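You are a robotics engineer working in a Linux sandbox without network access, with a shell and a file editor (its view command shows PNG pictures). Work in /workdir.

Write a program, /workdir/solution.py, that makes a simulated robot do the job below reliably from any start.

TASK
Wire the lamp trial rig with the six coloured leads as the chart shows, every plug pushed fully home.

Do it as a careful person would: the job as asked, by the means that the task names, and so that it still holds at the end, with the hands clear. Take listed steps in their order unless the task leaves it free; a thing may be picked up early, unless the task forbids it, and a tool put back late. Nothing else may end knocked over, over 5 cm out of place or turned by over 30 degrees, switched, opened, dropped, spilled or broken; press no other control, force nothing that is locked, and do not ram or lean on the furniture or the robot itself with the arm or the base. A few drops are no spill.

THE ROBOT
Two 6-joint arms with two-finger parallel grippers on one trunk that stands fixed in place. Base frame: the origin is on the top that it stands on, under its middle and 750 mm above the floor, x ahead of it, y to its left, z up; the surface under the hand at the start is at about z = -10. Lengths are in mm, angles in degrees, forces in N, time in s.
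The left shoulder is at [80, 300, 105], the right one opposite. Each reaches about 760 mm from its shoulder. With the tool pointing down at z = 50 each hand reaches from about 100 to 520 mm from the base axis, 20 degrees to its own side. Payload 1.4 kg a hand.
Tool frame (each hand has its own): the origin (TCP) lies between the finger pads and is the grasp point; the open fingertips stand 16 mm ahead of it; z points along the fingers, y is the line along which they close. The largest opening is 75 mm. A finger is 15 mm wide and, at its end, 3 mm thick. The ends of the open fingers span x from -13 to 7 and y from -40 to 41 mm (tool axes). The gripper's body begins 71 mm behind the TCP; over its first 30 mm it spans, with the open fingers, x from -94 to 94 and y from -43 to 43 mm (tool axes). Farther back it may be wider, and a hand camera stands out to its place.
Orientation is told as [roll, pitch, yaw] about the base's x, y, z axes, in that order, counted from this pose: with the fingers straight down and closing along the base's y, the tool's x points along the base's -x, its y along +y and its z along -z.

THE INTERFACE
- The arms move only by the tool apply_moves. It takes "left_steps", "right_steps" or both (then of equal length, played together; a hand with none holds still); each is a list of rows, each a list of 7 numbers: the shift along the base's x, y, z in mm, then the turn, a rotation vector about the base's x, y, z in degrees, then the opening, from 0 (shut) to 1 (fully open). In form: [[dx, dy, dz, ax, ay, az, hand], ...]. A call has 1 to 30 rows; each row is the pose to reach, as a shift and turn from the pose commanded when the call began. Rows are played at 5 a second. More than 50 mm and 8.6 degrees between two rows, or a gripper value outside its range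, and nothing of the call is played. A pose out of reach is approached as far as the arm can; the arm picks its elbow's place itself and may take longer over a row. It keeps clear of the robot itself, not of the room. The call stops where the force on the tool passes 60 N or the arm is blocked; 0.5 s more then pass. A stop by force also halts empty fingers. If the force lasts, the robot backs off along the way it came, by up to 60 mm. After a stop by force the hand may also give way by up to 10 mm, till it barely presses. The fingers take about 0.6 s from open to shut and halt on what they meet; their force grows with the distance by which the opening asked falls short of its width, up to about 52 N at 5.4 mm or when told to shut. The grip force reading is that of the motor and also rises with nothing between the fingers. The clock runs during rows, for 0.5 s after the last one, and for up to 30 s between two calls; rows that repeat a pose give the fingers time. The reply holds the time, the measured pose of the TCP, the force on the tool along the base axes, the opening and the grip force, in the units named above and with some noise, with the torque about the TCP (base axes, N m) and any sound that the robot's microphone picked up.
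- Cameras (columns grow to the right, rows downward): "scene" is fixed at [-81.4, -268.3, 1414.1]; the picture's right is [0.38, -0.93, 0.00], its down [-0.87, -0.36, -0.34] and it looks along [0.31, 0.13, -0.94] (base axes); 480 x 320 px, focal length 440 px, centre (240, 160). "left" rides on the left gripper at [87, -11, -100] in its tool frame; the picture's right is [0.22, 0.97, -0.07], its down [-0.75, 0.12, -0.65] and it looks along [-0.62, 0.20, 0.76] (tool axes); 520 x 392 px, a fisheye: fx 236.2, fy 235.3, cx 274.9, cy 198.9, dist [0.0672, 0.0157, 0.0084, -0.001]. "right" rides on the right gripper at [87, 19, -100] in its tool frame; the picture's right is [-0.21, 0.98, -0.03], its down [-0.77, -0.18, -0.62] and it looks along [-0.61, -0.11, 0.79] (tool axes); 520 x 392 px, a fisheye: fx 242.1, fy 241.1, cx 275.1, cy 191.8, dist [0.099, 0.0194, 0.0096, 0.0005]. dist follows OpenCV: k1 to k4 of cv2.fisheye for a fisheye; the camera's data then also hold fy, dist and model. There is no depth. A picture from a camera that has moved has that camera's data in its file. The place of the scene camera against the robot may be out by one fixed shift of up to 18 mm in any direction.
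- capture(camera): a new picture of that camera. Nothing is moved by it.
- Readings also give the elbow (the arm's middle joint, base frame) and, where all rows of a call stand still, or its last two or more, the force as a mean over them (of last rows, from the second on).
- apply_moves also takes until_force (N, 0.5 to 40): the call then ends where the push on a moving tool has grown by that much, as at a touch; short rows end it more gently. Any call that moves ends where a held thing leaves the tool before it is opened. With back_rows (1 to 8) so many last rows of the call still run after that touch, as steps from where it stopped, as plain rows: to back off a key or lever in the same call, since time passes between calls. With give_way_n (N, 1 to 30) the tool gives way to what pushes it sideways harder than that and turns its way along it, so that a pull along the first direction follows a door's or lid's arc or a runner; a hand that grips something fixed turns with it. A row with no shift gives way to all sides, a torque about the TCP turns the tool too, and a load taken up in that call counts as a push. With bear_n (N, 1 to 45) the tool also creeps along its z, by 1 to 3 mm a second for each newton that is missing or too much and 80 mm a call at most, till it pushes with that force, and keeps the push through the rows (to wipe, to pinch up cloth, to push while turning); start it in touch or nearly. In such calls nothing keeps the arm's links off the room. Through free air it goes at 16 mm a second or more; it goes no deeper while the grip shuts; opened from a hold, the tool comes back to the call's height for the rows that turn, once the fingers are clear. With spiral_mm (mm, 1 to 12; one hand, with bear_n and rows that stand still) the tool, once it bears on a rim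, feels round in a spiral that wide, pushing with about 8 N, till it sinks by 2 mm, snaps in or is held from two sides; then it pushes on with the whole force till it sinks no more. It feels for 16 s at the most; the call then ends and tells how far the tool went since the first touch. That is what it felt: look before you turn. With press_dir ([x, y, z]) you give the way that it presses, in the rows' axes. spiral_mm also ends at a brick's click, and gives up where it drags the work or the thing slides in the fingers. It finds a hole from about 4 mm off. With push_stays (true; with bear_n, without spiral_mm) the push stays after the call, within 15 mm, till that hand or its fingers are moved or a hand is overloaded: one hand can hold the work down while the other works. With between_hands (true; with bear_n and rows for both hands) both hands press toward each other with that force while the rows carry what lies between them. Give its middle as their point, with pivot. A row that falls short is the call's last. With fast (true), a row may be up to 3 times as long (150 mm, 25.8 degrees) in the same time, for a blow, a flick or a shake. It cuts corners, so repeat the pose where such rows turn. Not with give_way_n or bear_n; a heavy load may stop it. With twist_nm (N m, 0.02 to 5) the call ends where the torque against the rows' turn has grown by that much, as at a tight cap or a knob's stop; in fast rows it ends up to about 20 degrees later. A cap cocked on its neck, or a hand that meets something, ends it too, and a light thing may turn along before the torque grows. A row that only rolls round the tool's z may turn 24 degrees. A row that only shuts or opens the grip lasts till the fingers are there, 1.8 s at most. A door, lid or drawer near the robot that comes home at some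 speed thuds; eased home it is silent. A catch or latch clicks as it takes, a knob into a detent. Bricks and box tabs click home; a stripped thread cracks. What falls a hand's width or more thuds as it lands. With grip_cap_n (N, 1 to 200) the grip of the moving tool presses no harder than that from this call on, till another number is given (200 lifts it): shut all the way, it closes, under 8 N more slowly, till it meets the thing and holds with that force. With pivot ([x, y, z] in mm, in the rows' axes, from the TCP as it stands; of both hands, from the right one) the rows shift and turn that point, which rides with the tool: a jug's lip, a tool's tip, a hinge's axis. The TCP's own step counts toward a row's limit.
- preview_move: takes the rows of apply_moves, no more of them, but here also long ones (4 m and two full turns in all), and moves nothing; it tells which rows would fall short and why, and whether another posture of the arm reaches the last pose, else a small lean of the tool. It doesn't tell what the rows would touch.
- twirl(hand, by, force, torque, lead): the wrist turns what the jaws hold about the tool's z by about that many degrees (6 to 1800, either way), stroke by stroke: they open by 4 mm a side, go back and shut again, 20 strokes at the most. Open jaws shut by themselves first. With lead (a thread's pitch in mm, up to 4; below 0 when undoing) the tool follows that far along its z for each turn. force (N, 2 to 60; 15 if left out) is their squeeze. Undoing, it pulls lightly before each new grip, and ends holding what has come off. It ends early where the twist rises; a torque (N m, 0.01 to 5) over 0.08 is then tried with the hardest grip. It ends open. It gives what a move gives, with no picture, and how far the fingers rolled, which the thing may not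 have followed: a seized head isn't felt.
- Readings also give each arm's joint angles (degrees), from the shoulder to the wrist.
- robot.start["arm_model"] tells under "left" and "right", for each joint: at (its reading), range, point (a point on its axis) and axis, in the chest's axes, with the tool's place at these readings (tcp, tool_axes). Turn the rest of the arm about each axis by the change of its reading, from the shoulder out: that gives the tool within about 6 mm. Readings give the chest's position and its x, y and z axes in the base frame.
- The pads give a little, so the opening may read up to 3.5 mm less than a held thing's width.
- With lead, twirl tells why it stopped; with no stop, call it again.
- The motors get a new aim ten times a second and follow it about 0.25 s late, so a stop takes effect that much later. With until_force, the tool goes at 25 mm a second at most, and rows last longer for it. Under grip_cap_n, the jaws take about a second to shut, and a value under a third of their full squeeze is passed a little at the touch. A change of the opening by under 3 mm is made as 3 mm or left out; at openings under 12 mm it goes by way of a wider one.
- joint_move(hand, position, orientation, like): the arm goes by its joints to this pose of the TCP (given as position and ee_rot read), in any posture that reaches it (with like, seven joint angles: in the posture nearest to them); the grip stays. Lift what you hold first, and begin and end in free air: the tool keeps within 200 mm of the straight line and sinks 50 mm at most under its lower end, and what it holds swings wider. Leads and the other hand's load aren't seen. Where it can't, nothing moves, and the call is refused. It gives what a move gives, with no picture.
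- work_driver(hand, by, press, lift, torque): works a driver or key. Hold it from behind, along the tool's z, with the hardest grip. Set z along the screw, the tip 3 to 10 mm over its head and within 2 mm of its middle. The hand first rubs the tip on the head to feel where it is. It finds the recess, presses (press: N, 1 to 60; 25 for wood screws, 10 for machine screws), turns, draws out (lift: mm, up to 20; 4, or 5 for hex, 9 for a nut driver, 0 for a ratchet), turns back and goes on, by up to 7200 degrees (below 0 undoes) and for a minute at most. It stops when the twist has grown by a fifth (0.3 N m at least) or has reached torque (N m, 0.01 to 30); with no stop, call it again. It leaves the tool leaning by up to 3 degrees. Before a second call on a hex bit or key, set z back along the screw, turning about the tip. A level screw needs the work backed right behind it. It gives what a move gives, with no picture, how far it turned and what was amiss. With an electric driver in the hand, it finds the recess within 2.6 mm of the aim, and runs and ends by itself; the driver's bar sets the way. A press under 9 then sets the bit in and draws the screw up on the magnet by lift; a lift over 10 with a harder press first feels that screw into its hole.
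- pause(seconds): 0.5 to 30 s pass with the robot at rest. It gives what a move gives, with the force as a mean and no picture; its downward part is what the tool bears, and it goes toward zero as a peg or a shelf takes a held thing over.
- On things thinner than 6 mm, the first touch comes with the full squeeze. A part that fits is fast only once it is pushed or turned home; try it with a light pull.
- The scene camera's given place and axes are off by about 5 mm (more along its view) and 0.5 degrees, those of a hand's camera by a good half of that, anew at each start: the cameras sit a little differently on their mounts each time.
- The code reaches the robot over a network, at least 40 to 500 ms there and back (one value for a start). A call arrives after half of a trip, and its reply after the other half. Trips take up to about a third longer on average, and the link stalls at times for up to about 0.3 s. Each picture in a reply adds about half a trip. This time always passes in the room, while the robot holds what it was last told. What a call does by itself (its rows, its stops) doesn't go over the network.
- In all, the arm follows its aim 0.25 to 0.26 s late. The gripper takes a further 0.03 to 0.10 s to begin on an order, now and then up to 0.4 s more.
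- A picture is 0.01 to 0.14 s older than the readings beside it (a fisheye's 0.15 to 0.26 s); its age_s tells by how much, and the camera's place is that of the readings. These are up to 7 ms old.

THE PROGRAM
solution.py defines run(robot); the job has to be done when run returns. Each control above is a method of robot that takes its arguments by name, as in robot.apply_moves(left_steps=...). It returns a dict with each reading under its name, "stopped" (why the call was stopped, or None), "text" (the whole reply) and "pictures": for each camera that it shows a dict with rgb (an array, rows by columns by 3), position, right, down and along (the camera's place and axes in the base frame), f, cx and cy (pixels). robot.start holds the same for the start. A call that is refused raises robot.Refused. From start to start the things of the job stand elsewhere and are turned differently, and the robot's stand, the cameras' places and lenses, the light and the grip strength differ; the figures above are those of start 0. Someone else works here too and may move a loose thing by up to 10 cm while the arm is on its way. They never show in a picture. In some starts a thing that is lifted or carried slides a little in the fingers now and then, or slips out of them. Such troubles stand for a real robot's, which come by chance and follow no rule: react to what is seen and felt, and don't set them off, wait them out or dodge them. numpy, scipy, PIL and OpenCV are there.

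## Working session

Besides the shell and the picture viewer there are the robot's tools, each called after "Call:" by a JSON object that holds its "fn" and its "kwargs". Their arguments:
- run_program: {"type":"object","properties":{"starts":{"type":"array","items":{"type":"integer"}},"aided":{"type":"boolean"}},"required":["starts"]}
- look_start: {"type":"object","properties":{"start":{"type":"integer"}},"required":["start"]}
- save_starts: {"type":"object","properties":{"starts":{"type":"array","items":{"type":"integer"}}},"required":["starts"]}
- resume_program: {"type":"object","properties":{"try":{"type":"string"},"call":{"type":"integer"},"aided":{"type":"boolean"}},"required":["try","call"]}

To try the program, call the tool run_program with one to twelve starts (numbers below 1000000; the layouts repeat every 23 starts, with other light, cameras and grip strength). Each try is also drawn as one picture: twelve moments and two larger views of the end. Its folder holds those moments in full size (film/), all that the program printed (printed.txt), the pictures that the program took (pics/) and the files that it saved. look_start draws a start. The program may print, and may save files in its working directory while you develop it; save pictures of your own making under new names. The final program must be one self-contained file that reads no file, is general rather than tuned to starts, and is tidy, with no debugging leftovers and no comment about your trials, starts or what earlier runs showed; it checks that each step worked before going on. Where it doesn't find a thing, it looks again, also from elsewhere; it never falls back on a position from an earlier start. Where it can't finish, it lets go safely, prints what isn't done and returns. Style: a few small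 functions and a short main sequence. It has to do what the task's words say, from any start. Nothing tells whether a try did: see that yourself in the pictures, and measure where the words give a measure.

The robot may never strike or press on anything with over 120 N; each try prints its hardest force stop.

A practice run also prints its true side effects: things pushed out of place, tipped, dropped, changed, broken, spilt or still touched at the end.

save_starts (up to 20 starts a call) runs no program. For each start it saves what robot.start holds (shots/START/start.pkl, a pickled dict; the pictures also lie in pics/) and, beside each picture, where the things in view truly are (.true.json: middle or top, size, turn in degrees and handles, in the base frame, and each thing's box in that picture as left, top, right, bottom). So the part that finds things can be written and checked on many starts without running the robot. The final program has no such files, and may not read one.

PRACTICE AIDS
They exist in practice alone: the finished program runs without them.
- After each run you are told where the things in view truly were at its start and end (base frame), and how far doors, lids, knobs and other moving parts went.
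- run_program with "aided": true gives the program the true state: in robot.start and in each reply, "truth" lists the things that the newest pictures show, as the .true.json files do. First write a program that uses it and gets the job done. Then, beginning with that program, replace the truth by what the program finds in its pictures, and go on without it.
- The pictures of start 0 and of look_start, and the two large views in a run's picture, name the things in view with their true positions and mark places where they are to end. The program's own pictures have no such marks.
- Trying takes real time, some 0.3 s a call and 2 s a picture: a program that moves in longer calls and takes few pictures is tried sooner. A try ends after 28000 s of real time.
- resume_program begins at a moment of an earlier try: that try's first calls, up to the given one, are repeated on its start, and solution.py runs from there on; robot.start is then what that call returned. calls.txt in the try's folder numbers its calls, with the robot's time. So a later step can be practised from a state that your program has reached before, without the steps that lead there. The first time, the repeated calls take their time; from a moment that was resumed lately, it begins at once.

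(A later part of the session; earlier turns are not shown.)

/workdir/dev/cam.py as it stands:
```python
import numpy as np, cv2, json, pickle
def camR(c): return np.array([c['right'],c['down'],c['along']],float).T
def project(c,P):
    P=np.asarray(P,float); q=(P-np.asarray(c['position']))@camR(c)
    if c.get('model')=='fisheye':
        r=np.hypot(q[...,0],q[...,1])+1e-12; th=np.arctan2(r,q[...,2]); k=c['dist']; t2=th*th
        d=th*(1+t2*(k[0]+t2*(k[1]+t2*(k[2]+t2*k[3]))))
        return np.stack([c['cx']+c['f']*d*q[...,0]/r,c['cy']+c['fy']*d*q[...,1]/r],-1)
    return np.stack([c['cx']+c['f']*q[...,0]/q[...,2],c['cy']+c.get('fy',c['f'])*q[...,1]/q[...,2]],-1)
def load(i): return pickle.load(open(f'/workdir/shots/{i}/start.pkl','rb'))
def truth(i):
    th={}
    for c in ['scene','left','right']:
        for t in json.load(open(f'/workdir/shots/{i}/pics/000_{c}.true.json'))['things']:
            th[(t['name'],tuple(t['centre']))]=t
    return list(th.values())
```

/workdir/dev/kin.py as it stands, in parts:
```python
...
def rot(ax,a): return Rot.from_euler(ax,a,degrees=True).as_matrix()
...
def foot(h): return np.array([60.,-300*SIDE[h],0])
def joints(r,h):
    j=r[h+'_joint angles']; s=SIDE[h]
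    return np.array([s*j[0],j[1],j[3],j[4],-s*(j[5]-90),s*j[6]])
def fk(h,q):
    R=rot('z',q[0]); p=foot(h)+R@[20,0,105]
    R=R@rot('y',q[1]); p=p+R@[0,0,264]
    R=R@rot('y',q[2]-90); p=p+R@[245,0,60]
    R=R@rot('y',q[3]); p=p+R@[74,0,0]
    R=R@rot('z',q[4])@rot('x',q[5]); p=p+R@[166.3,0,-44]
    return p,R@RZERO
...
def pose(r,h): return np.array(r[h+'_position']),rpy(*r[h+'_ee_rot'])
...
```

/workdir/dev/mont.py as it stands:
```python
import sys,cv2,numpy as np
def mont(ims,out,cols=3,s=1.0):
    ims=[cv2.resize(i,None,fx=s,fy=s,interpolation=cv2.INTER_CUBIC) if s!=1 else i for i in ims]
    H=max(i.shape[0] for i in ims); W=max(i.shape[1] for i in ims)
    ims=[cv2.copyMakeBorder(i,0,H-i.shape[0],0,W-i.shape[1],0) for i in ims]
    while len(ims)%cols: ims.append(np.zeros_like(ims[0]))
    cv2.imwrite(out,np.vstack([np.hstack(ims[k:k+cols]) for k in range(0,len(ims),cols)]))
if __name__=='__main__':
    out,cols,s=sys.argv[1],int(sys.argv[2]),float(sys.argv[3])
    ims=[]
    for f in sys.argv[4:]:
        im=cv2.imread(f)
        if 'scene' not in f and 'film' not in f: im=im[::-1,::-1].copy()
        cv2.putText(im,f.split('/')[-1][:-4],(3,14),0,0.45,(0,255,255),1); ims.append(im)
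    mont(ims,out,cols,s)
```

```bash
cd /workdir; cat >> dev/cam.py <<'E'
def unproject(c,uv):
    uv=np.asarray(uv,float); x=(uv[...,0]-c['cx'])/c['f']; y=(uv[...,1]-c['cy'])/c.get('fy',c['f'])
    if c.get('model')=='fisheye':
        d=np.hypot(x,y)+1e-12; k=c['dist']; T=np.linspace(0,1.6,2000); t2=T*T
        th=np.interp(d,T*(1+t2*(k[0]+t2*(k[1]+t2*(k[2]+t2*k[3])))),T)
        q=np.stack([np.sin(th)*x/d,np.sin(th)*y/d,np.cos(th)],-1)
    else:
        q=np.stack([x,y,np.ones_like(x)],-1); q/=np.linalg.norm(q,axis=-1,keepdims=True)
    return q@camR(c).T
def moved(c,x):
    from scipy.spatial.transform import Rotation as Rot
    R=Rot.from_rotvec(np.radians(x[3:6])).as_matrix(); c=dict(c)
    for k in ('right','down','along'): c[k]=R@c[k]
    c['position']=np.asarray(c['position'])+x[:3]; return c
E
cat > dev/pnp_truth.py <<'E'
import sys; sys.path.insert(0,'/workdir/dev')
from cam import *; from kin import *
from scipy.optimize import least_squares
def plugpts(t,mode):
    a=np.radians(t['yaw']+90); ax=np.array([np.cos(a),np.sin(a),0]); s=np.cross([0,0,1],ax); c=np.array(t['centre']); L=t['size'][2]; r=t['size'][0]/2
    if mode==0: return np.array([c+ax*i*L/2+s*j*r+np.array([0,0,k*r]) for i in(-1,1) for j in(-1,1) for k in(-1,1)])
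    an=np.linspace(0,2*np.pi,16,endpoint=False); ring=np.cos(an)[:,None]*s+np.sin(an)[:,None]*[0,0,1]
    sg=1 if mode==1 else -1
    return np.vstack([c+sg*ax*u*L/43+ring*rr*L/43 for u,rr in((21.5,2.7),(12,6.6),(-13,6.6),(-21.5,3.5))])
def pnp(c,things,mode=1):
    T=[t for t in things if 'plug' in t['name'] and 'box' in t and 0<t['box'][0] and t['box'][2]<520 and 0<t['box'][1] and t['box'][3]<392]
    P=[plugpts(t,mode) for t in T]
    def f(x):
        m=moved(c,x); r=[]
        for t,p in zip(T,P):
            uv=project(m,p); r+=list(np.r_[uv.min(0),uv.max(0)]-t['box'])
        return np.r_[r,x[:3]/20,x[3:]/10]
    s=least_squares(f,np.zeros(6)); return s.x,len(T),np.sqrt(np.mean(s.fun**2))
if __name__=='__main__':
    log=pickle.load(open(sys.argv[1]+'/log.pkl','rb'))
    for h in ('left','right'):
        for n,k,r in log:
            if n=='capture' and k['camera']==h:
                th=r['truth']; th=th['things'] if isinstance(th,dict) and 'things' in th else th
                if isinstance(th,dict): th=th[h]
                o=[pnp(r['pictures'][h],th,m) for m in range(3)]
                print(h,joints(r['reading'],h),o[1][0],o[1][1],np.array([a[2] for a in o]))
E
python3 -c "
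import pickle
l=pickle.load(open('runs/005_start0/log.pkl','rb'))
print(str(l[4][2]['truth'])[:700])"; python3 dev/pnp_truth.py runs/005_start0
```

```text
[{'name': 'brown rig lead', 'centre': [354.0, 109.0, -7.0], 'corners': [[305.0, 212.0, -4.0], [305.0, 212.0, -4.0], [361.0, -11.0, -4.0], [361.0, -11.0, -4.0]], 'top_z': -4.0}, {'name': 'brown lead plug', 'centre': [298.0, 231.0, -3.0], 'size': [13.0, 13.0, 43.0], 'yaw': 26.0, 'tilt': 90, 'foot_top_z': [-10.0, 3.0]}, {'name': 'brown lead plug', 'centre': [358.0, -30.0, -3.0], 'size': [13.0, 13.0, 43.0], 'yaw': 170.0, 'tilt': 90, 'foot_top_z': [-10.0, 4.0]}, {'name': 'black rig lead', 'centre': [202.0, 20.0, -7.0], 'corners': [[193.0, 146.0, -4.0], [193.0, 146.0, -4.0], [162.0, -106.0, -4.0], [162.0, -106.0, -4.0]], 'top_z': -4.0}, {'name': 'black lead plug', 'centre': [186.0, 164.0, -3.0], '
left [ -0.2 -11.6 111.4  70.    0.4  -0.3] [0. 0. 0. 0. 0. 0.] 0 [0. 0. 0.]
left [-21.5  -2.6 105.8  68.7   3.  -20.9] [0. 0. 0. 0. 0. 0.] 0 [0. 0. 0.]
left [-36.1   6.4  98.5  62.8   5.8 -25.2] [0. 0. 0. 0. 0. 0.] 0 [0. 0. 0.]
left [-38.9   0.4 119.2  33.    9.  -17.4] [0. 0. 0. 0. 0. 0.] 0 [0. 0. 0.]
left [-32.7  -2.8 129.6  27.   18.3 -32.2] [0. 0. 0. 0. 0. 0.] 0 [0. 0. 0.]
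left [-20.1 -12.8 141.8  20.   15.7 -23. ] [0. 0. 0. 0. 0. 0.] 0 [0. 0. 0.]
left [  0.8 -19.4 144.4  20.9   3.7  -5.4] [0. 0. 0. 0. 0. 0.] 0 [0. 0. 0.]
left [ 24.7 -14.6 134.1  37.7 -20.   40.2] [0. 0. 0. 0. 0. 0.] 0 [0. 0. 0.]
left [  7.9 -17.6 134.2  49.  -20.5  54.8] [0. 0. 0. 0. 0. 0.] 0 [0. 0. 0.]
left [-15.6 -17.  135.9  49.2 -26.7  65.5] [0. 0. 0. 0. 0. 0.] 0 [0. 0. 0.]
left [-34.9  -8.  130.1  49.5 -28.   71.8] [0. 0. 0. 0. 0. 0.] 0 [0. 0. 0.]
left [-55.5  -9.5 114.7  74.2  -0.5  44.9] [0. 0. 0. 0. 0. 0.] 0 [0. 0. 0.]
left [-30.8  -2.3 101.4  80.5  -0.2  20.1] [0. 0. 0. 0. 0. 0.] 0 [0. 0. 0.]
left [-17.6   2.6  96.4  86.9  -0.3   0.5] [0. 0. 0. 0. 0. 0.] 0 [0. 0. 0.]
left [ -5.6  -8.4 114.2  73.8   2.8 -38.4] [0. 0. 0. 0. 0. 0.] 0 [0. 0. 0.]
left [-31.   -9.2 131.6  59.1  32.3 -75.2] [0. 0. 0. 0. 0. 0.] 0 [0. 0. 0.]
left [ -25.6   -2.7  130.7   70.9   28.7 -108.4] [0. 0. 0. 0. 0. 0.] 0 [0. 0. 0.]
left [ 10.  -10.7 135.5  63.1  31.8 -86.3] [0. 0. 0. 0. 0. 0.] 0 [0. 0. 0.]
left [  6.8 -17.7 125.8  60.7   8.9 -16.9] [0. 0. 0. 0. 0. 0.] 0 [0. 0. 0.]
left [-13.6 -18.  126.9  49.1   7.    3.1] [0. 0. 0. 0. 0. 0.] 0 [0. 0. 0.]
right [-19.4   1.2  99.4  69.9   2.5 -18.7] [0. 0. 0. 0. 0. 0.] 0 [0. 0. 0.]
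right [-4.2  1.6 99.6 68.   1.4 -4.8] [0. 0. 0. 0. 0. 0.] 0 [0. 0. 0.]
right [-17.7   7.5  97.5  62.5   6.2 -26.6] [0. 0. 0. 0. 0. 0.] 0 [0. 0. 0.]
right [-25.3  10.1 111.5  32.1  14.8 -28.5] [0. 0. 0. 0. 0. 0.] 0 [0. 0. 0.]
right [-13.8   1.9 125.9  22.   11.7 -18.1] [0. 0. 0. 0. 0. 0.] 0 [0. 0. 0.]
right [  2.4   0.  131.6  14.2   3.3  -4.2] [0. 0. 0. 0. 0. 0.] 0 [0. 0. 0.]
right [ 24.8   0.9 128.8  17.8  -8.9  14.3] [0. 0. 0. 0. 0. 0.] 0 [0. 0. 0.]
right [ 38.6   8.5 117.4  25.8 -10.8  20.3] [0. 0. 0. 0. 0. 0.] 0 [0. 0. 0.]
right [ 22.1  -6.1 119.   43.2  -9.7  20.2] [0. 0. 0. 0. 0. 0.] 0 [0. 0. 0.]
right [ -3.2 -11.9 133.3  37.1 -20.3  41.4] [0. 0. 0. 0. 0. 0.] 0 [0. 0. 0.]
right [-14.7 -11.5 132.8  55.8 -29.2  83.7] [0. 0. 0. 0. 0. 0.] 0 [0. 0. 0.]
right [-24.5 -12.  116.3  75.4  -0.7  65.9] [0. 0. 0. 0. 0. 0.] 0 [0. 0. 0.]
right [ -7.3  -1.  100.2  80.6  -0.4  43.6] [0. 0. 0. 0. 0. 0.] 0 [0. 0. 0.]
right [ 2.8  7.2 91.6 86.9  0.8 21.5] [0. 0. 0. 0. 0. 0.] 0 [0. 0. 0.]
right [28.6  7.2 97.8 71.5  1.6 -3.5] [0. 0. 0. 0. 0. 0.] 0 [0. 0. 0.]
right [ 27.2   0.3 127.   25.4  17.6 -11.2] [0. 0. 0. 0. 0. 0.] 0 [0. 0. 0.]
right [ 30.2  -2.8 129.7  37.5  29.4 -42.7] [0. 0. 0. 0. 0. 0.] 0 [0. 0. 0.]
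right [ 38.6   1.5 125.6  51.4  32.7 -68.4] [0. 0. 0. 0. 0. 0.] 0 [0. 0. 0.]
right [ 34.9   2.9 108.   55.4   2.9  10.9] [0. 0. 0. 0. 0. 0.] 0 [0. 0. 0.]
right [ 25.4  -3.3 115.6  46.5  -8.1  39.4] [0. 0. 0. 0. 0. 0.] 0 [0. 0. 0.]
```

```bash
cd /workdir; cat > dev/sfm.py <<'E'
import sys; sys.path.insert(0,'/workdir/dev')
from cam import *; from kin import *
import scipy.sparse as sp, scipy.sparse.linalg as spl
run=sys.argv[1]
log=pickle.load(open(run+'/log.pkl','rb'))
V=[(k['camera'],r['pictures'][k['camera']],r['reading']) for n,k,r in log if n=='capture' and k['camera']!='scene']
gm={}
for h in ('left','right'):
    mx=np.max([c['rgb'].max(2) for hh,c,_ in V if hh==h],0)
    gm[h]=mx
sift=cv2.SIFT_create(contrastThreshold=0.015)
F=[]
for i,(h,c,r) in enumerate(V):
    same=[cc['rgb'].max(2) for hh,cc,rr in V if hh==h and abs(rr[h+'_width']-r[h+'_width'])<2]
    m=(np.ptp(cv2.blur(np.dstack(same[:4]),(3,3)),axis=2)<14)&(np.max(same,0)<100)
    m=cv2.dilate(cv2.morphologyEx(m.astype('u1'),cv2.MORPH_OPEN,np.ones((3,3))),np.ones((13,13)))
    g=cv2.resize(cv2.cvtColor(c['rgb'],cv2.COLOR_RGB2GRAY),None,fx=2,fy=2,interpolation=cv2.INTER_CUBIC)
    kp,de=sift.detectAndCompute(g,cv2.resize(1-m,None,fx=2,fy=2))
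    keep=[j for j,k in enumerate(kp) if k.size<16]
    uv=np.array([kp[j].pt for j in keep])/2-0.25-0.125
    de=de[keep]; de=np.sqrt(de/de.sum(1,keepdims=True))
    F.append((uv,de,unproject(c,uv)@camR(c)))
Rs=np.array([camR(c) for _,c,_ in V]); Ts=np.array([c['position'] for _,c,_ in V],float)
Rs=Rot.from_matrix(Rs).as_matrix(); Rs0=Rs.copy(); Ts0=Ts.copy()
def match(tol):
    par={}
    def find(a):
        while par.setdefault(a,a)!=a: par[a]=par[par[a]]; a=par[a]
        return a
    for i in range(len(V)):
        for j in range(i):
            t=tol if V[i][0]==V[j][0] else tol*(2 if tol>0.02 else 1)
            a=F[i][2]@Rs[i].T; b=F[j][2]@Rs[j].T; e=Ts[i]-Ts[j]; e/=np.linalg.norm(e)
            n=np.cross(a,e); n/=np.linalg.norm(n,axis=1,keepdims=True)
            S=F[i][1]@F[j][1].T; S[np.abs(n@b.T)>t]=0
            k=S.argmax(1); s=S.max(1); back=S.argmax(0)
            far=np.linalg.norm(F[j][0][k][:,None]-F[j][0][None],axis=2)>2
            s2=(S*far).max(1)
            for p in np.where((s>0.93)&(1-s<0.5*(1-s2))&(back[k]==np.arange(len(k))))[0]: par[find((i,p))]=find((j,k[p]))
    tr={}
    for a in list(par): tr.setdefault(find(a),[]).append(a)
    obs=[];X=[]
    for t in tr.values():
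        t=list(dict(t).items())
        while len(t)>=3:
            d=np.array([Rs[i]@F[i][2][p] for i,p in t]); o=Ts[[i for i,p in t]]
            A=np.eye(3)-d[:,:,None]*d[:,None]; x=np.linalg.solve(A.sum(0)+1e-9*np.eye(3),np.einsum('nij,nj->i',A,o))
            u=x-o; e=np.linalg.norm(u/np.linalg.norm(u,axis=1,keepdims=True)-d,axis=1)
            if e.max()<tol*1.5:
                if np.linalg.norm(x)<1200 and x[2]>-100: obs+=[(i,len(X),p) for i,p in t]; X.append(x)
                break
            t.pop(e.argmax())
    return np.array(obs),np.array(X)
def skew(v):
    S=np.zeros(v.shape[:-1]+(3,3)); S[...,0,1]=-v[...,2];S[...,0,2]=v[...,1];S[...,1,2]=-v[...,0]; return S-np.swapaxes(S,-1,-2)
for tol in (0.04,0.015,0.006):
    obs,X=match(tol); ci,pi=obs[:,0],obs[:,1]; D=np.array([F[i][2][p] for i,_,p in obs]); n=len(V)
    for it in range(15):
        u=X[pi]-Ts[ci]; L=np.linalg.norm(u,axis=1); u/=L[:,None]; d=np.einsum('nij,nj->ni',Rs[ci],D)
        r=(u-d)*240; e=np.linalg.norm(r,axis=1); w=1/np.sqrt(1+(e/max(0.4,4*0.6**it))**2)/0.3
        A=(np.eye(3)-u[:,:,None]*u[:,None])/L[:,None,None]
        J=np.concatenate([-A,skew(d),A],2)*240*w[:,None,None]
        cols=np.concatenate([6*ci[:,None]+np.arange(6),6*n+3*pi[:,None]+np.arange(3)],1)
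        M=sp.csr_matrix((J.ravel(),(np.repeat(np.arange(3*len(r)),9),np.repeat(cols[:,None],3,1).ravel())),shape=(3*len(r),6*n+3*len(X)))
        pw=np.r_[np.tile([1/15.]*3+[1/0.2]*3,n),np.full(3*len(X),1e-3)]**2
        cur=np.r_[np.c_[Ts-Ts0,Rot.from_matrix(Rs@np.swapaxes(Rs0,1,2)).as_rotvec()].ravel(),np.zeros(3*len(X))]
        dx=-spl.spsolve((M.T@M+sp.diags(pw)).tocsc(),M.T@(r*w[:,None]).ravel()+pw*cur)
        dc=dx[:6*n].reshape(n,6); Ts+=dc[:,:3]; Rs=Rot.from_rotvec(dc[:,3:]).as_matrix()@Rs; X+=dx[6*n:].reshape(-1,3)
    print(tol,len(X),len(obs),np.median(e),np.bincount(ci[e<1],minlength=n))
pickle.dump((V,Rs,Ts,X,np.bincount(ci[e<1],minlength=n)),open(run+'/sfm.pkl','wb'))
for hh in ('left','right'):
  for i,(h,c,r) in enumerate(V):
    if h==hh: print(h,joints(r,h),Ts[i]-Ts0[i],pose(r,h)[1].T@Rot.from_matrix(Rs[i]@Rs0[i].T).as_rotvec(degrees=True))
E
time python3 dev/sfm.py runs/005_start0
```

```text
0.04 1723 8256 0.16253923802441672 [329 225 385 360 243 342 197 140 234 243 197 237 149 175 149 107  57 282 174  42 106  26 303  73 187  78 236 197  74 129  89 128  79 100   2  54 145 127 375 305]
0.015 1983 9394 0.15426585949495142 [363 281 442 450 277 420 221 188 283 290 230 285 188 272 183 156  69 413 219  77 120  30 331  81 205 101 254 233  91 159  99 157  85 138   2  74 155 170 428 399]
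0.006 2197 10666 0.1490828749455118 [416 361 482 521 304 524 241 260 313 344 276 341 218 348 206 223  82 517 250 100 137  29 368 105 220 126 294 292 104 210 107 186  92 145   4  85 176 213 487 481]
left [ -0.2 -11.6 111.4  70.    0.4  -0.3] [ 1.39  0.69 -0.99] [-1.06 -1.22 -0.17]
left [-21.5  -2.6 105.8  68.7   3.  -20.9] [ 1.33  0.69 -2.45] [-1.08 -1.16 -0.34]
left [-36.1   6.4  98.5  62.8   5.8 -25.2] [ 1.43 -0.79 -3.13] [-1.47 -1.01 -0.2 ]
left [-38.9   0.4 119.2  33.    9.  -17.4] [ 2.26 -0.06 -1.51] [-1.59 -0.72  0.05]
left [-32.7  -2.8 129.6  27.   18.3 -32.2] [ 1.97  1.95 -0.32] [-0.89 -1.06  0.25]
left [-20.1 -12.8 141.8  20.   15.7 -23. ] [2.41 3.01 1.46] [-0.81 -1.11  0.04]
left [  0.8 -19.4 144.4  20.9   3.7  -5.4] [2.86 2.47 2.15] [-0.76 -1.16 -0.15]
left [ 24.7 -14.6 134.1  37.7 -20.   40.2] [ 2.26 -0.56  2.09] [-1.15 -0.9  -0.18]
left [  7.9 -17.6 134.2  49.  -20.5  54.8] [-0.15 -2.12  1.68] [-1.81 -0.31 -0.14]
left [-15.6 -17.  135.9  49.2 -26.7  65.5] [-2.13 -2.79  2.89] [-1.76  0.74  0.07]
left [-34.9  -8.  130.1  49.5 -28.   71.8] [-4.5  -1.82  2.54] [-1.42  1.57 -0.04]
left [-55.5  -9.5 114.7  74.2  -0.5  44.9] [-6.1  -5.73 -2.8 ] [-1.7   0.93 -0.39]
left [-30.8  -2.3 101.4  80.5  -0.2  20.1] [-1.65 -5.44 -3.2 ] [-1.93 -0.46 -0.12]
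left [-17.6   2.6  96.4  86.9  -0.3   0.5] [ 1.83  0.44 -4.62] [-1.7  -1.56  1.45]
left [ -5.6  -8.4 114.2  73.8   2.8 -38.4] [ 0.    3.29 -2.44] [-0.27 -1.33 -0.2 ]
left [-31.   -9.2 131.6  59.1  32.3 -75.2] [2.53 5.27 0.08] [-0.34 -1.18 -0.97]
left [ -25.6   -2.7  130.7   70.9   28.7 -108.4] [0.81 6.05 1.05] [ 0.78 -0.6  -1.19]
left [ 10.  -10.7 135.5  63.1  31.8 -86.3] [-1.43  7.38  1.13] [ 0.97 -0.48 -1.05]
left [  6.8 -17.7 125.8  60.7   8.9 -16.9] [ 1.35  4.2  -1.43] [-0.47 -1.46 -0.78]
left [-13.6 -18.  126.9  49.1   7.    3.1] [ 1.98 -0.18  0.2 ] [-1.44 -0.88 -0.38]
right [-19.4   1.2  99.4  69.9   2.5 -18.7] [-1.02  2.92  1.67] [-1.74  1.79 -1.  ]
right [-4.2  1.6 99.6 68.   1.4 -4.8] [-2.02 -0.44  2.95] [-1.06  2.05 -0.97]
right [-17.7   7.5  97.5  62.5   6.2 -26.6] [-1.24  2.57  1.17] [-1.94  1.59 -0.86]
right [-25.3  10.1 111.5  32.1  14.8 -28.5] [-1.93  5.38 -1.95] [-2.01  1.5  -0.14]
right [-13.8   1.9 125.9  22.   11.7 -18.1] [-2.87  1.94 -1.58] [-1.45  1.9  -0.23]
right [  2.4   0.  131.6  14.2   3.3  -4.2] [-2.6  -1.44 -1.36] [-0.72  2.26 -0.87]
right [ 24.8   0.9 128.8  17.8  -8.9  14.3] [-1.8  -5.62 -1.21] [ 0.37  2.26 -1.7 ]
right [ 38.6   8.5 117.4  25.8 -10.8  20.3] [ 0.28 -8.09 -1.22] [ 0.95  2.2  -1.89]
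right [ 22.1  -6.1 119.   43.2  -9.7  20.2] [-2.71 -3.38 -0.25] [ 0.59  2.17 -1.79]
right [ -3.2 -11.9 133.3  37.1 -20.3  41.4] [-4.25  5.93 -0.67] [ 0.79  2.41 -1.96]
right [-14.7 -11.5 132.8  55.8 -29.2  83.7] [-1.3  10.56 -1.08] [ 1.8   1.81 -2.26]
right [-24.5 -12.  116.3  75.4  -0.7  65.9] [-0.44  6.29  1.47] [ 1.52  2.03 -1.31]
right [ -7.3  -1.  100.2  80.6  -0.4  43.6] [-1.09  1.22  3.24] [ 0.78  2.06 -1.02]
right [ 2.8  7.2 91.6 86.9  0.8 21.5] [ 1.97 -0.55  4.22] [ 0.13  1.81 -0.62]
right [28.6  7.2 97.8 71.5  1.6 -3.5] [ 2.28 -4.4   4.13] [-0.01  2.15 -0.9 ]
right [ 27.2   0.3 127.   25.4  17.6 -11.2] [ 0.81 -6.37 -1.01] [-0.45  2.27 -0.79]
right [ 30.2  -2.8 129.7  37.5  29.4 -42.7] [ 4.87 -7.52 -0.92] [-1.13  1.49 -0.12]
right [ 38.6   1.5 125.6  51.4  32.7 -68.4] [ 7.49 -6.29 -0.77] [-1.31  0.81 -0.01]
right [ 34.9   2.9 108.   55.4   2.9  10.9] [ 0.59 -5.45  1.73] [ 0.48  2.25 -1.47]
right [ 25.4  -3.3 115.6  46.5  -8.1  39.4] [-3.49 -3.21 -0.92] [ 1.23  2.05 -1.89]
real	5m7.697s
user	7m34.661s
sys	0m23.792s
```

```bash
cd /workdir; (OMP_NUM_THREADS=1 OPENBLAS_NUM_THREADS=1 python3 dev/sfm.py runs/005_start23 > /tmp/sfm23.txt 2>&1 &) ; cat > dev/fitkin.py <<'E'
import sys; sys.path.insert(0,'/workdir/dev')
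from cam import *; from kin import *
V,Rs,Ts,X,cnt=pickle.load(open(sys.argv[1]+'/sfm.pkl','rb'))
def axes(h,q):
    out=[]
    R=rot('z',q[0]); out.append((foot(h),R[:,2])); p=foot(h)+R@[20,0,105]; out.append((p,R[:,1]))
    R=R@rot('y',q[1]); p=p+R@[0,0,264]; out.append((p,R[:,1]))
    R=R@rot('y',q[2]-90); p=p+R@[245,0,60]; out.append((p,R[:,1]))
    R=R@rot('y',q[3]); p=p+R@[74,0,0]; out.append((p,R[:,2]))
    R=R@rot('z',q[4]); out.append((p,R[:,0]))
    return out
def grav(h,q):
    A=axes(h,q); P=[a[0] for a in A]
    ms=[((P[1]+P[2])/2,1.4,1),((P[2]+P[3])/2,1.0,2),(P[4],.45,3),(P[4]+A[5][1]*30,.4,4),(P[4]+A[5][1]*80,.6,5),(fk(h,q)[0]+fk(h,q)[1]@[70,0,-100],.1,5)]
    return np.array([sum(np.cross(p-A[j][0],[0,0,-9.81e-3*m])@A[j][1] for p,m,l in ms if l>=j) for j in range(6)])
def tw(p,a,c): return np.r_[np.cross(a,c-p)*np.pi/180,a]
def fit(opts,show=False):
    rows=[];y=[];names=[]; prev={}
    for i,(h,c,r) in enumerate(V):
        q=joints(r,h); dq=np.clip((q-prev.get(h,q))/1.,-1,1); prev[h]=q
        if cnt[i]<60: continue
        C=np.array(c['position']); p,R=pose(r,h); A=axes(h,q); col={}; g=grav(h,q)
        for k in range(3):
            e=np.eye(3)[k]; col['gt%d'%k]=np.r_[e,0,0,0]; col['gr%d'%k]=tw(np.zeros(3),e,C)
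            if 'mount' in opts: col[h+' mt%d'%k]=np.r_[R@e,0,0,0]; col[h+' mr%d'%k]=tw(C,R@e,C)
            if 'base' in opts: col[h+' bt%d'%k]=np.r_[e,0,0,0]; col[h+' br%d'%k]=tw(foot(h),e,C)
        col['gs']=np.r_[C/100,0,0,0]
        for j in range(6):
            t=tw(*A[j],C); col[h+' off%d'%j]=t
            if 'gain' in opts: col[h+' gain%d'%j]=t*(q[j]-[0,0,120,50,0,0][j])/100
            if 'lash' in opts: col[h+' lash%d'%j]=t*dq[j]
            if 'grav' in opts and j>0: col[h+' grav%d'%j]=t*g[j]
            if 'gsign' in opts and j>2: col[h+' gsign%d'%j]=t*np.tanh(g[j]/.05)
        rows.append(col); y.append(np.r_[Ts[i]-C,Rot.from_matrix(Rs[i]@camR(c).T).as_rotvec(degrees=True)])
    names=sorted({k for r in rows for k in r}); W=np.array([1,1,1,4,4,4])/0.5
    M=np.vstack([np.array([r.get(k,np.zeros(6))*W for k in names]).T for r in rows]); Y=(np.array(y)*W).ravel()
    pr=np.array([1/(50 if k[0]=='g' else .3 if ' mr' in k else 3) for k in names])
    x=np.linalg.lstsq(np.vstack([M,np.diag(pr)]),np.r_[Y,0*pr],rcond=None)[0]
    res=(M@x-Y).reshape(-1,6)/W
    print(opts,np.sqrt((res**2).mean(0)))
    if show:
        G={}
        for k,v in zip(names,x): G.setdefault(k.rstrip('012345'),[]).append(v)
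        for k,v in G.items(): print('    ',k,np.array(v))
    return dict(zip(names,x))
fit([]); fit(['mount'],1); fit(['mount','base']); fit(['mount','gain']); fit(['mount','lash']); fit(['mount','grav']); fit(['mount','gsign']); fit(['mount','grav','lash']); x=fit(['mount','grav','lash','gsign'],1);  fit(['mount','grav','lash','gsign','gain','base'],1)
pickle.dump(x,open(sys.argv[1]+'/gauge.pkl','wb'))
E
OPENBLAS_NUM_THREADS=1 python3 dev/fitkin.py runs/005_start0
```

```text
[] [1.82 1.94 1.02 0.16 0.23 0.38]
['mount'] [0.56 0.65 0.48 0.13 0.19 0.35]
     gr [ 0.33 -1.45  1.33]
     gs [-0.26]
     gt [ 7.    1.65 -7.93]
     left mr [-0.48  0.15  0.  ]
     left mt [-6.01  0.34 -1.42]
     left off [-1.34  0.48  0.08 -0.36  0.24 -0.27]
     right mr [0.03 0.13 0.  ]
     right mt [ 1.01  0.23 -5.73]
     right off [-1.49  0.62  0.47  2.43  0.44 -1.32]
['mount', 'base'] [0.56 0.64 0.4  0.12 0.18 0.35]
['mount', 'gain'] [0.51 0.63 0.39 0.1  0.13 0.35]
['mount', 'lash'] [0.44 0.58 0.4  0.1  0.15 0.28]
['mount', 'grav'] [0.5  0.65 0.35 0.11 0.11 0.34]
['mount', 'gsign'] [0.51 0.68 0.4  0.12 0.13 0.33]
['mount', 'grav', 'lash'] [0.37 0.54 0.27 0.09 0.09 0.26]
['mount', 'grav', 'lash', 'gsign'] [0.38 0.53 0.25 0.08 0.08 0.25]
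     gr [ 0.34 -1.54  1.37]
     gs [-0.13]
     gt [ 6.66  1.71 -7.03]
     left grav [0.07 0.07 0.43 2.03 0.03]
     left gsign [-0.02 -0.11  0.8 ]
     left lash [-0.19 -0.02 -0.02 -0.09 -0.08 -0.14]
     left mr [-0.45 -0.14 -0.  ]
     left mt [-5.88  0.35  1.13]
     left off [-1.45  0.43 -0.57 -0.1   0.23 -0.28]
     right grav [ 0.05 -0.    0.18 -0.8   0.02]
     right gsign [0.12 0.17 0.37]
     right lash [-0.18 -0.06 -0.02 -0.03 -0.12 -0.07]
     right mr [ 0.12  0.02 -0.01]
     right mt [ 1.24  0.36 -4.01]
     right off [-1.52  0.46  0.38  2.47  0.53 -1.3 ]
['mount', 'grav', 'lash', 'gsign', 'gain', 'base'] [0.36 0.48 0.25 0.06 0.07 0.25]
     gr [ 0.95 -1.54  1.33]
     gs [-0.41]
     gt [ 6.78  1.67 -6.34]
     left br [-0.61 -0.15 -0.72]
     left bt [-0.13  1.08  0.11]
     left gain [-0.17  0.75  0.59  0.97 -2.43  0.14]
     left grav [ 0.02  0.13  0.88 -0.93  0.  ]
     left gsign [-0.03  0.    0.64]
     left lash [-0.2  -0.01 -0.04 -0.09 -0.11 -0.18]
     left mr [-0.51 -0.31 -0.  ]
     left mt [-5.06  0.35  3.28]
     left off [-0.72  1.14 -0.86 -0.57  0.16 -0.29]
     right br [-0.67  0.12 -0.74]
     right bt [ 0.15 -1.07 -0.13]
     right gain [ 0.12 -0.16  0.25 -0.02 -0.19  0.05]
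     right grav [ 0.08 -0.02  0.11 -0.32  0.01]
     right gsign [0.12 0.08 0.23]
     right lash [-0.18 -0.05 -0.01 -0.04 -0.11 -0.06]
     right mr [ 0.16 -0.01 -0.02]
     right mt [ 0.95  0.47 -5.03]
     right off [-0.74  0.22 -0.03  2.99  0.6  -1.28]
```

```bash
cd /workdir; cat > dev/rigmeasure.py <<'E'
import sys; sys.path.insert(0,'/workdir/dev')
from cam import *; from kin import *
run=sys.argv[1]
V,Rs,Ts,X,cnt=pickle.load(open(run+'/sfm.pkl','rb')); g=pickle.load(open(run+'/gauge.pkl','rb'))
GR=Rot.from_rotvec([g['gr%d'%k] for k in range(3)],degrees=True).as_matrix(); gt=np.array([g['gt%d'%k] for k in range(3)]); gs=1+g['gs']/100
inv=lambda P:(P-gt)@GR/gs
X=inv(X); Ts=inv(Ts); Rs=GR.T@Rs
cams=[dict(c,position=t,right=R[:,0],down=R[:,1],along=R[:,2],hand=h,reading=r) for (h,c,r),R,t in zip(V,Rs,Ts)]
pickle.dump(cams,open(run+'/cams.pkl','wb'))
def plane(P):
    best=None; rng=np.random.default_rng(0)
    for _ in range(2000):
        a,b,c=P[rng.choice(len(P),3,False)]; n=np.cross(b-a,c-a); n/=np.linalg.norm(n)+1e-9; m=abs((P-a)@n)<1
        if best is None or m.sum()>best.sum(): best=m
    Q=P[best]; c=Q.mean(0); n=np.linalg.svd(Q-c)[2][2]; return c,n,best.sum()
print('table',*plane(X[(abs(X[:,2]+10)<15)&(X[:,0]<600)]))
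np.set_printoptions(precision=4)
c,n,k=plane(X[(abs(X[:,0]-430+0.12*X[:,1])<25)&(X[:,2]>10)&(X[:,2]<110)]); n*=np.sign(n[0]); print('front',c,n,k)
n[2]=0; n/=np.linalg.norm(n); e=np.cross(n,[0,0,1]); c[2]=0
pickle.dump((c,n,e),open(run+'/plane.pkl','wb'))
s=0.25
U,Z=np.meshgrid(np.arange(-430,470,s),np.arange(125,-20,-s))
P=c+U[...,None]*e+Z[...,None]*[0,0,1]
acc=np.zeros(U.shape+(3,)); ws=np.zeros(U.shape)
for cm,k in zip(cams,cnt):
    if k<100: continue
    h=cm['hand']; r=cm['reading']
    same=[cc['rgb'].max(2) for hh,cc,rr in V if hh==h and abs(rr[h+'_width']-r[h+'_width'])<2]
    m=(np.max(same,0)<85); m=cv2.dilate(cv2.morphologyEx(m.astype('u1'),cv2.MORPH_OPEN,np.ones((3,3))),np.ones((15,15)))
    uv=project(cm,P).astype('f4'); d=P-cm['position']; L=np.linalg.norm(d,axis=2)
    w=((d@n)/L*150/L).clip(0)**6*cv2.remap((1-m).astype('f4'),uv[...,0],uv[...,1],1)*((d@cm['along'])/L>0.6)
    acc+=w[...,None]*cv2.remap(cm['rgb'],uv[...,0],uv[...,1],cv2.INTER_CUBIC); ws+=w
im=(acc/(ws[...,None]+1e-12)).astype('u1')[...,::-1].copy(); cv2.imwrite(run+'/front.png',im)
for u in range(-420,470,20): cv2.putText(im,str(u),(int((u+430)/s)-12,22),0,0.45,(0,255,255)); cv2.line(im,(int((u+430)/s),0),(int((u+430)/s),8),(0,255,255))
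for z in range(-10,125,10):
  for x in (0,1800): cv2.putText(im,'-%d'%z,(x,int((125-z)/s)+4),0,0.45,(0,255,255))
cv2.imwrite('v/a.png',np.vstack([im[:,:1800],im[:,1800:]]))
E
OPENBLAS_NUM_THREADS=1 python3 dev/rigmeasure.py runs/005_start0
```

```text
table [330.8  152.9   -6.95] [-0.03 -0.   -1.  ] 173
front [411.9004  43.6876  58.2182] [ 0.9952  0.0899 -0.0396] 513
```

View /workdir/v/a.png

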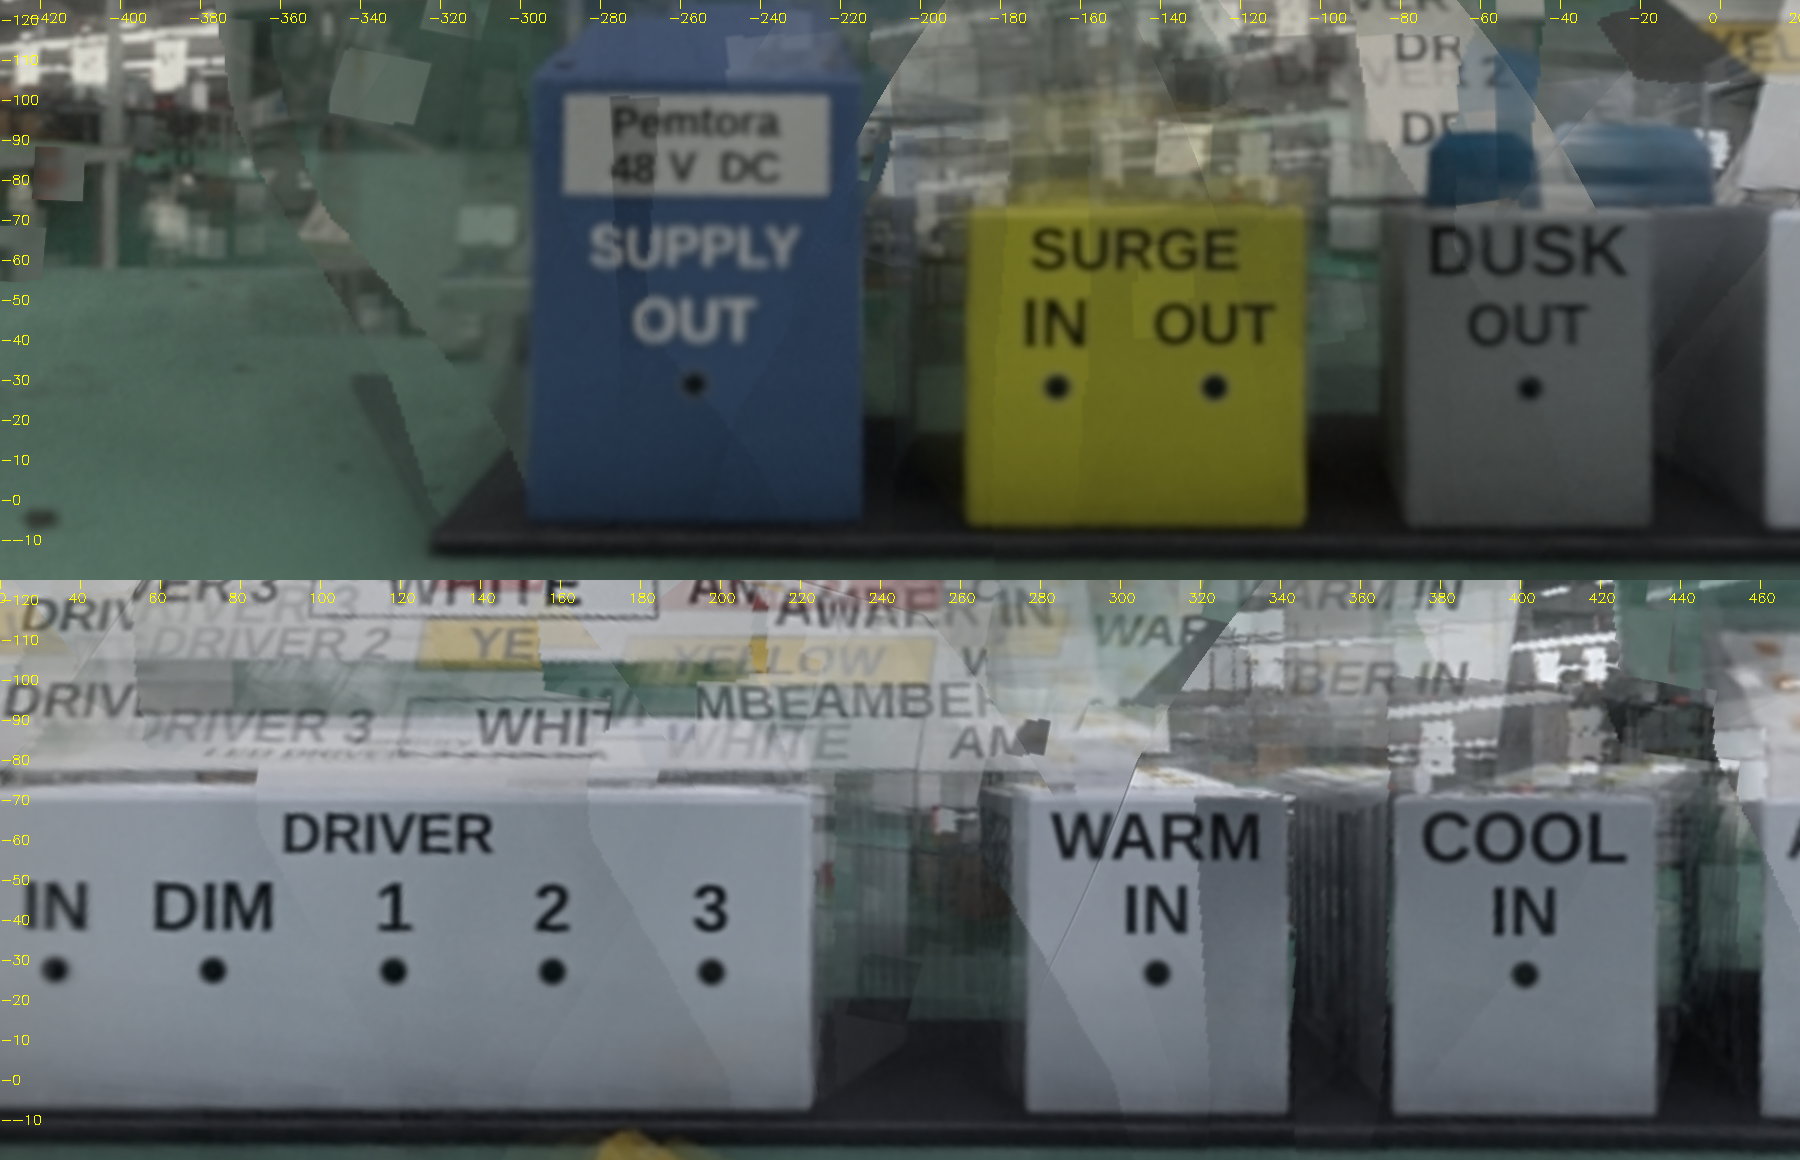

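```bash
cd /workdir; export OPENBLAS_NUM_THREADS=1; sleep 120; head -3 /tmp/sfm23.txt; python3 dev/fitkin.py runs/005_start23 | head -32; python3 dev/rigmeasure.py runs/005_start23; python3 - <<'E'
import sys; sys.path.insert(0,'/workdir/dev')
from cam import *; from kin import *
for st in (0,23):
    cams=pickle.load(open(f'runs/005_start{st}/cams.pkl','rb'))
    for t in truth(st):
        if 'plug' not in t['name']: continue
        c0=np.array(t['centre']); O=[];D=[]
        for c in cams:
            uv=project(c,c0); L=np.linalg.norm(c0-c['position'])
            if not(40<uv[0]<480 and 25<uv[1]<150) or L>330: continue
            s=.5; X,Y=np.meshgrid(np.arange(-30,30,s),np.arange(-30,30,s)); P=c0+np.dstack([X,Y,0*X])
            m=project(c,P).astype('f4'); im=cv2.remap(c['rgb'],m[...,0],m[...,1],1).astype(float)+5
            l=np.log(im); d=np.linalg.norm(l-np.median(l,(0,1)),axis=2); k=d>0.5*np.percentile(d,96)
            k=cv2.morphologyEx(k.astype('u1'),cv2.MORPH_OPEN,cv2.getStructuringElement(2,(20,20)))
            if not 250<k.sum()*s*s<650: continue
            p=P[k>0].mean(0)-c['position']; O.append(c['position']); D.append(p/np.linalg.norm(p))
        O=np.array(O);D=np.array(D)
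        while len(O)>2:
            A=np.eye(3)-D[:,:,None]*D[:,None]; x=np.linalg.solve(A.sum(0),np.einsum('nij,nj->i',A,O)); e=np.linalg.norm(np.einsum('nij,nj->ni',A,x-O),axis=1)
            if e.max()<2.5: print(st,t['name'],c0,len(O),x-c0,e.mean().round(1)); break
            O=np.delete(O,e.argmax(),0);D=np.delete(D,e.argmax(),0)
E
```

```text
0 brown lead plug [298. 231.  -3.] 8 [  0.   -10.52  -1.38] 1.1
0 brown lead plug [358. -30.  -3.] 3 [-6.25  1.68 -8.19] 1.3
0 black lead plug [186. 164.  -3.] 6 [ 0.59 -2.44 -2.37] 0.9
0 red lead plug [205. -36.  -3.] 3 [-9.35  1.55 -7.78] 2.0
0 yellow lead plug [ 400. -140.   -3.] 3 [-7.37 -5.04  0.76] 1.6
0 yellow lead plug [ 362. -416.   -3.] 3 [-13.79  -3.54 -12.38] 1.4Traceback (most recent call last):
  File "/workdir/dev/fitkin.py", line 3, in <module>
    V,Rs,Ts,X,cnt=pickle.load(open(sys.argv[1]+'/sfm.pkl','rb'))
                              ~~~~^^^^^^^^^^^^^^^^^^^^^^^^^^^^^
FileNotFoundError: [Errno 2] No such file or directory: 'runs/005_start23/sfm.pkl'
Traceback (most recent call last):
  File "/workdir/dev/rigmeasure.py", line 4, in <module>
    V,Rs,Ts,X,cnt=pickle.load(open(run+'/sfm.pkl','rb')); g=pickle.load(open(run+'/gauge.pkl','rb'))
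                              ~~~~^^^^^^^^^^^^^^^^^^^^^
FileNotFoundError: [Errno 2] No such file or directory: 'runs/005_start23/sfm.pkl'
Traceback (most recent call last):
  File "<stdin>", line 4, in <module>
FileNotFoundError: [Errno 2] No such file or directory: 'runs/005_start23/cams.pkl'
```

```bash
cd /workdir; export OPENBLAS_NUM_THREADS=1; cat /tmp/sfm23.txt | head -3 | cut -c1-150; ls runs/005_start23; python3 -c "
from PIL import ImageFont,features,__version__; print(__version__,features.check('freetype2'), ImageFont.load_default(20))"
python3 - <<'E'
import sys; sys.path.insert(0,'/workdir/dev')
from cam import *; from kin import *
run='runs/005_start0'
cams=pickle.load(open(run+'/cams.pkl','rb')); c,n,e=pickle.load(open(run+'/plane.pkl','rb'))
n=np.array([0.9952,0.0899,-0.0396]); c0=np.array([411.9004,43.6876,58.2182])
pt=lambda u,z:(lambda p:p-n*((p-c0)@n))(c+u*e+[0,0,z])
a,b,o=pt(-256.5,29),pt(401.2,26.3),pt(118.4,27)
e=(b-a)/np.linalg.norm(b-a); up=np.cross(e,n); k=0.987; s=0.25
U,Z=np.meshgrid(np.arange(-450,450,s),np.arange(90,-45,-s)); P=o+k*(U[...,None]*e+Z[...,None]*up)
acc=np.zeros(U.shape+(3,)); ws=np.zeros(U.shape)
for i,cm in enumerate(cams):
    if i in(34,21): continue
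    h=cm['hand']; r=cm['reading']
    same=[cc['rgb'].max(2) for cc in cams if cc['hand']==h and abs(cc['reading'][h+'_width']-r[h+'_width'])<2]
    m=(np.max(same,0)<85); m=cv2.dilate(cv2.morphologyEx(m.astype('u1'),cv2.MORPH_OPEN,np.ones((3,3))),np.ones((15,15)))
    uv=project(cm,P).astype('f4'); d=P-cm['position']; L=np.linalg.norm(d,axis=2)
    w=((d@n)/L*150/L).clip(0)**6*cv2.remap((1-m).astype('f4'),uv[...,0],uv[...,1],1)*((d@cm['along'])/L>0.6)
    acc+=w[...,None]*cv2.remap(cm['rgb'],uv[...,0],uv[...,1],cv2.INTER_CUBIC); ws+=w
im=(acc/(ws[...,None]+1e-12)).astype('u1')[...,::-1].copy(); cv2.imwrite('dev/front.png',im)
g=cv2.cvtColor(im,cv2.COLOR_BGR2GRAY).astype('f4')
def word(t,w,h,s):
    im=np.zeros((120,100*len(t)),'u1'); cv2.putText(im,t,(15,90),cv2.FONT_HERSHEY_SIMPLEX,3,255,12)
    x,y,W,H=cv2.boundingRect(im); im=cv2.resize(im[y:y+H,x:x+W],(round(w/s),round(h/s)),interpolation=cv2.INTER_AREA)
    return cv2.GaussianBlur(np.pad(im,round(2/s)).astype('f4'),(0,0),0.7/s)
W=[('SUPPLY',-380,35,53,11),('OUT',-380,16,31,11),('SURGE',-268,35,53,11),('IN',-288,16,16,12),('OUT',-248,16,31,11),('DUSK',-168,35,50,12),('OUT',-168,16,31,11),('IN',-86,16,16,12),('DIM',-46,16,30,12),('1',0,16,9,12),('2',40,16,9,12),('3',80,16,9,12),('DRIVER',-2,35,53,10),('WARM',193,35,53,12),('IN',193,16,16,12),('COOL',286,35,52,12),('IN',286,16,16,12),('AMBER',380,35,53,11),('IN',380,16,16,12)]
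for t,u,z,w0,h0 in W:
    best=(-1,)
    for w in np.arange(w0-4,w0+4.1,.5):
        for h in np.arange(h0-2,h0+2.1,.5):
            T=word(t,w,h,s)*(1 if u<-300 else -1); x0=int((u+450-w/2-7)/s); y0=int((90-z-h/2-6)/s)
            r=cv2.matchTemplate(g[y0:y0+T.shape[0]+32,x0:x0+T.shape[1]+40],T,cv2.TM_CCOEFF_NORMED); _,v,_,l=cv2.minMaxLoc(r)
            if v>best[0]: best=(round(v,2),(x0+l[0]+(T.shape[1]-1)/2)*s-450,90-(y0+l[1]+(T.shape[0]-1)/2)*s,float(w),float(h))
    print(t,best)
yy,xx=np.mgrid[-24:25,-24:25]*s; T=cv2.GaussianBlur((np.hypot(xx,yy)>3.3).astype('f4'),(0,0),2)
for u in (-380,-288,-248,-168,-86,-46,0,40,80,193,286,380):
    x0=int((u+450-11)/s); y0=int((90-11)/s); _,v,_,l=cv2.minMaxLoc(cv2.matchTemplate(g[y0:y0+89,x0:x0+89],T,cv2.TM_CCOEFF_NORMED)); print((x0+l[0]+24)*s-450,90-(y0+l[1]+24)*s,round(v,2),end=' | ')
E
```

```text
calls.txt
film
film.png
log.pkl
pics
printed.txt
solution.py
12.3.0 True <PIL.ImageFont.FreeTypeFont object at 0x7faa9026d7f0>
SUPPLY (0.93, -379.625, 35.125, 53.0, 10.0)
OUT (0.95, -379.625, 16.875, 30.5, 10.5)
SURGE (0.91, -268.625, 35.125, 53.0, 10.5)
IN (0.97, -288.375, 16.625, 15.5, 13.0)
OUT (0.98, -247.875, 16.375, 31.0, 10.5)
DUSK (0.93, -168.875, 35.125, 49.5, 12.5)
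OUT (0.98, -168.875, 16.375, 30.5, 10.5)
IN (0.98, -85.375, 16.625, 15.0, 12.5)
DIM (0.94, -45.625, 16.875, 29.5, 12.5)
1 (0.88, -0.875, 16.625, 5.5, 13.5)
2 (0.97, 40.125, 16.625, 9.0, 12.0)
3 (0.85, 80.125, 16.375, 8.5, 11.5)
DRIVER (0.94, -1.625, 35.125, 53.0, 10.0)
WARM (0.81, 193.125, 34.875, 53.0, 12.5)
IN (0.97, 193.125, 16.875, 15.5, 13.0)
COOL (0.98, 286.625, 35.375, 52.5, 13.0)
IN (0.96, 286.375, 16.875, 15.5, 13.5)
AMBER (0.93, 379.625, 35.125, 53.0, 10.5)
IN (0.98, 379.375, 16.875, 15.5, 13.0)
-379.75 0.75 0.88 | -288.25 0.5 0.97 | -248.25 0.5 0.98 | -168.75 0.5 0.95 | -85.5 0.5 0.98 | -45.5 0.5 0.99 | 0.5 0.5 0.99 | 40.5 0.5 0.99 | 80.5 0.75 0.99 | 193.25 0.75 0.99 | 286.5 0.75 0.99 | 379.5 1.0 0.98 | 
```

```bash
cd /workdir; export OPENBLAS_NUM_THREADS=1; ls runs/005_start23; python3 - <<'E'
import sys; sys.path.insert(0,'/workdir/dev')
from cam import *; from kin import *
from mont import mont
run='runs/005_start0'
V,Rs,Ts,X,cnt=pickle.load(open(run+'/sfm.pkl','rb')); g=pickle.load(open(run+'/gauge.pkl','rb'))
GR=Rot.from_rotvec([g['gr%d'%k] for k in range(3)],degrees=True).as_matrix(); gt=np.array([g['gt%d'%k] for k in range(3)]); gs=1+g['gs']/100
X=(X-gt)@GR/gs
cams=pickle.load(open(run+'/cams.pkl','rb')); c,n,e=pickle.load(open(run+'/plane.pkl','rb'))
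n=np.array([0.9952,0.0899,-0.0396]); c0=np.array([411.9004,43.6876,58.2182])
pt=lambda u,z:(lambda p:p-n*((p-c0)@n))(c+u*e+[0,0,z])
a,b,o=pt(-256.5,29),pt(401.2,26.3),pt(118.4,27.6)
e=(b-a)/np.linalg.norm(b-a); up=np.cross(e,n); k=0.987; B=np.array([e,n,up])
Y=(X-o)@B.T/k
ch=Y[(Y[:,1]>90)&(Y[:,1]<350)&(Y[:,2]>60)&(abs(Y[:,0])<300)&(Y[:,2]<400)]
p=np.polyfit(ch[:,2],ch[:,1],1)
for _ in range(5): m=abs(np.polyval(p,ch[:,2])-ch[:,1])<15; p=np.polyfit(ch[m,2],ch[m,1],1)
print(p,m.sum(),ch[m].min(0),ch[m].max(0))
boxes=[(-422,-337,0,80,-35,77),(-311,-225,0,55,-35,45),(-200,-137,0,60,-35,45),(-108,106,0,60,-35,45),(160,226,0,70,-35,45),(253,320,0,70,-35,45),(346,413,0,70,-35,45),(-435,435,-8,95,-39,-35)]
ims=[]
for i in (0,24,26,28,1,25,29,22,5):
    cm=cams[i]; im=cv2.resize(cm['rgb'][...,::-1],None,fx=1.3,fy=1.3,interpolation=cv2.INTER_CUBIC)
    def line(a,b):
        P=o+k*np.linspace(a,b,20)@B; cv2.polylines(im,[((project(cm,P)+.5)*1.3*16-8).astype('i4')],False,(0,0,255),1,cv2.LINE_AA,4)
    for u0,u1,v0,v1,z0,z1 in boxes:
        C=[(u0,v0),(u1,v0),(u1,v1),(u0,v1)]
        for j in range(4): line([*C[j],z1],[*C[j-1],z1])
    C=[[u,np.polyval(p,z),z] for u,z in((-200,60),(200,60),(200,340),(-200,340))]
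    for j in range(4): line(C[j],C[j-1])
    ims.append(im[::-1,::-1])
mont(ims,'v/a.png',3)
E
```

```text
calls.txt
film
film.png
log.pkl
pics
printed.txt
sfm.pkl
solution.py
[  0.34 110.85] 1042 [-190.34  125.37   63.6 ] [210.79 206.06 279.8 ]
```

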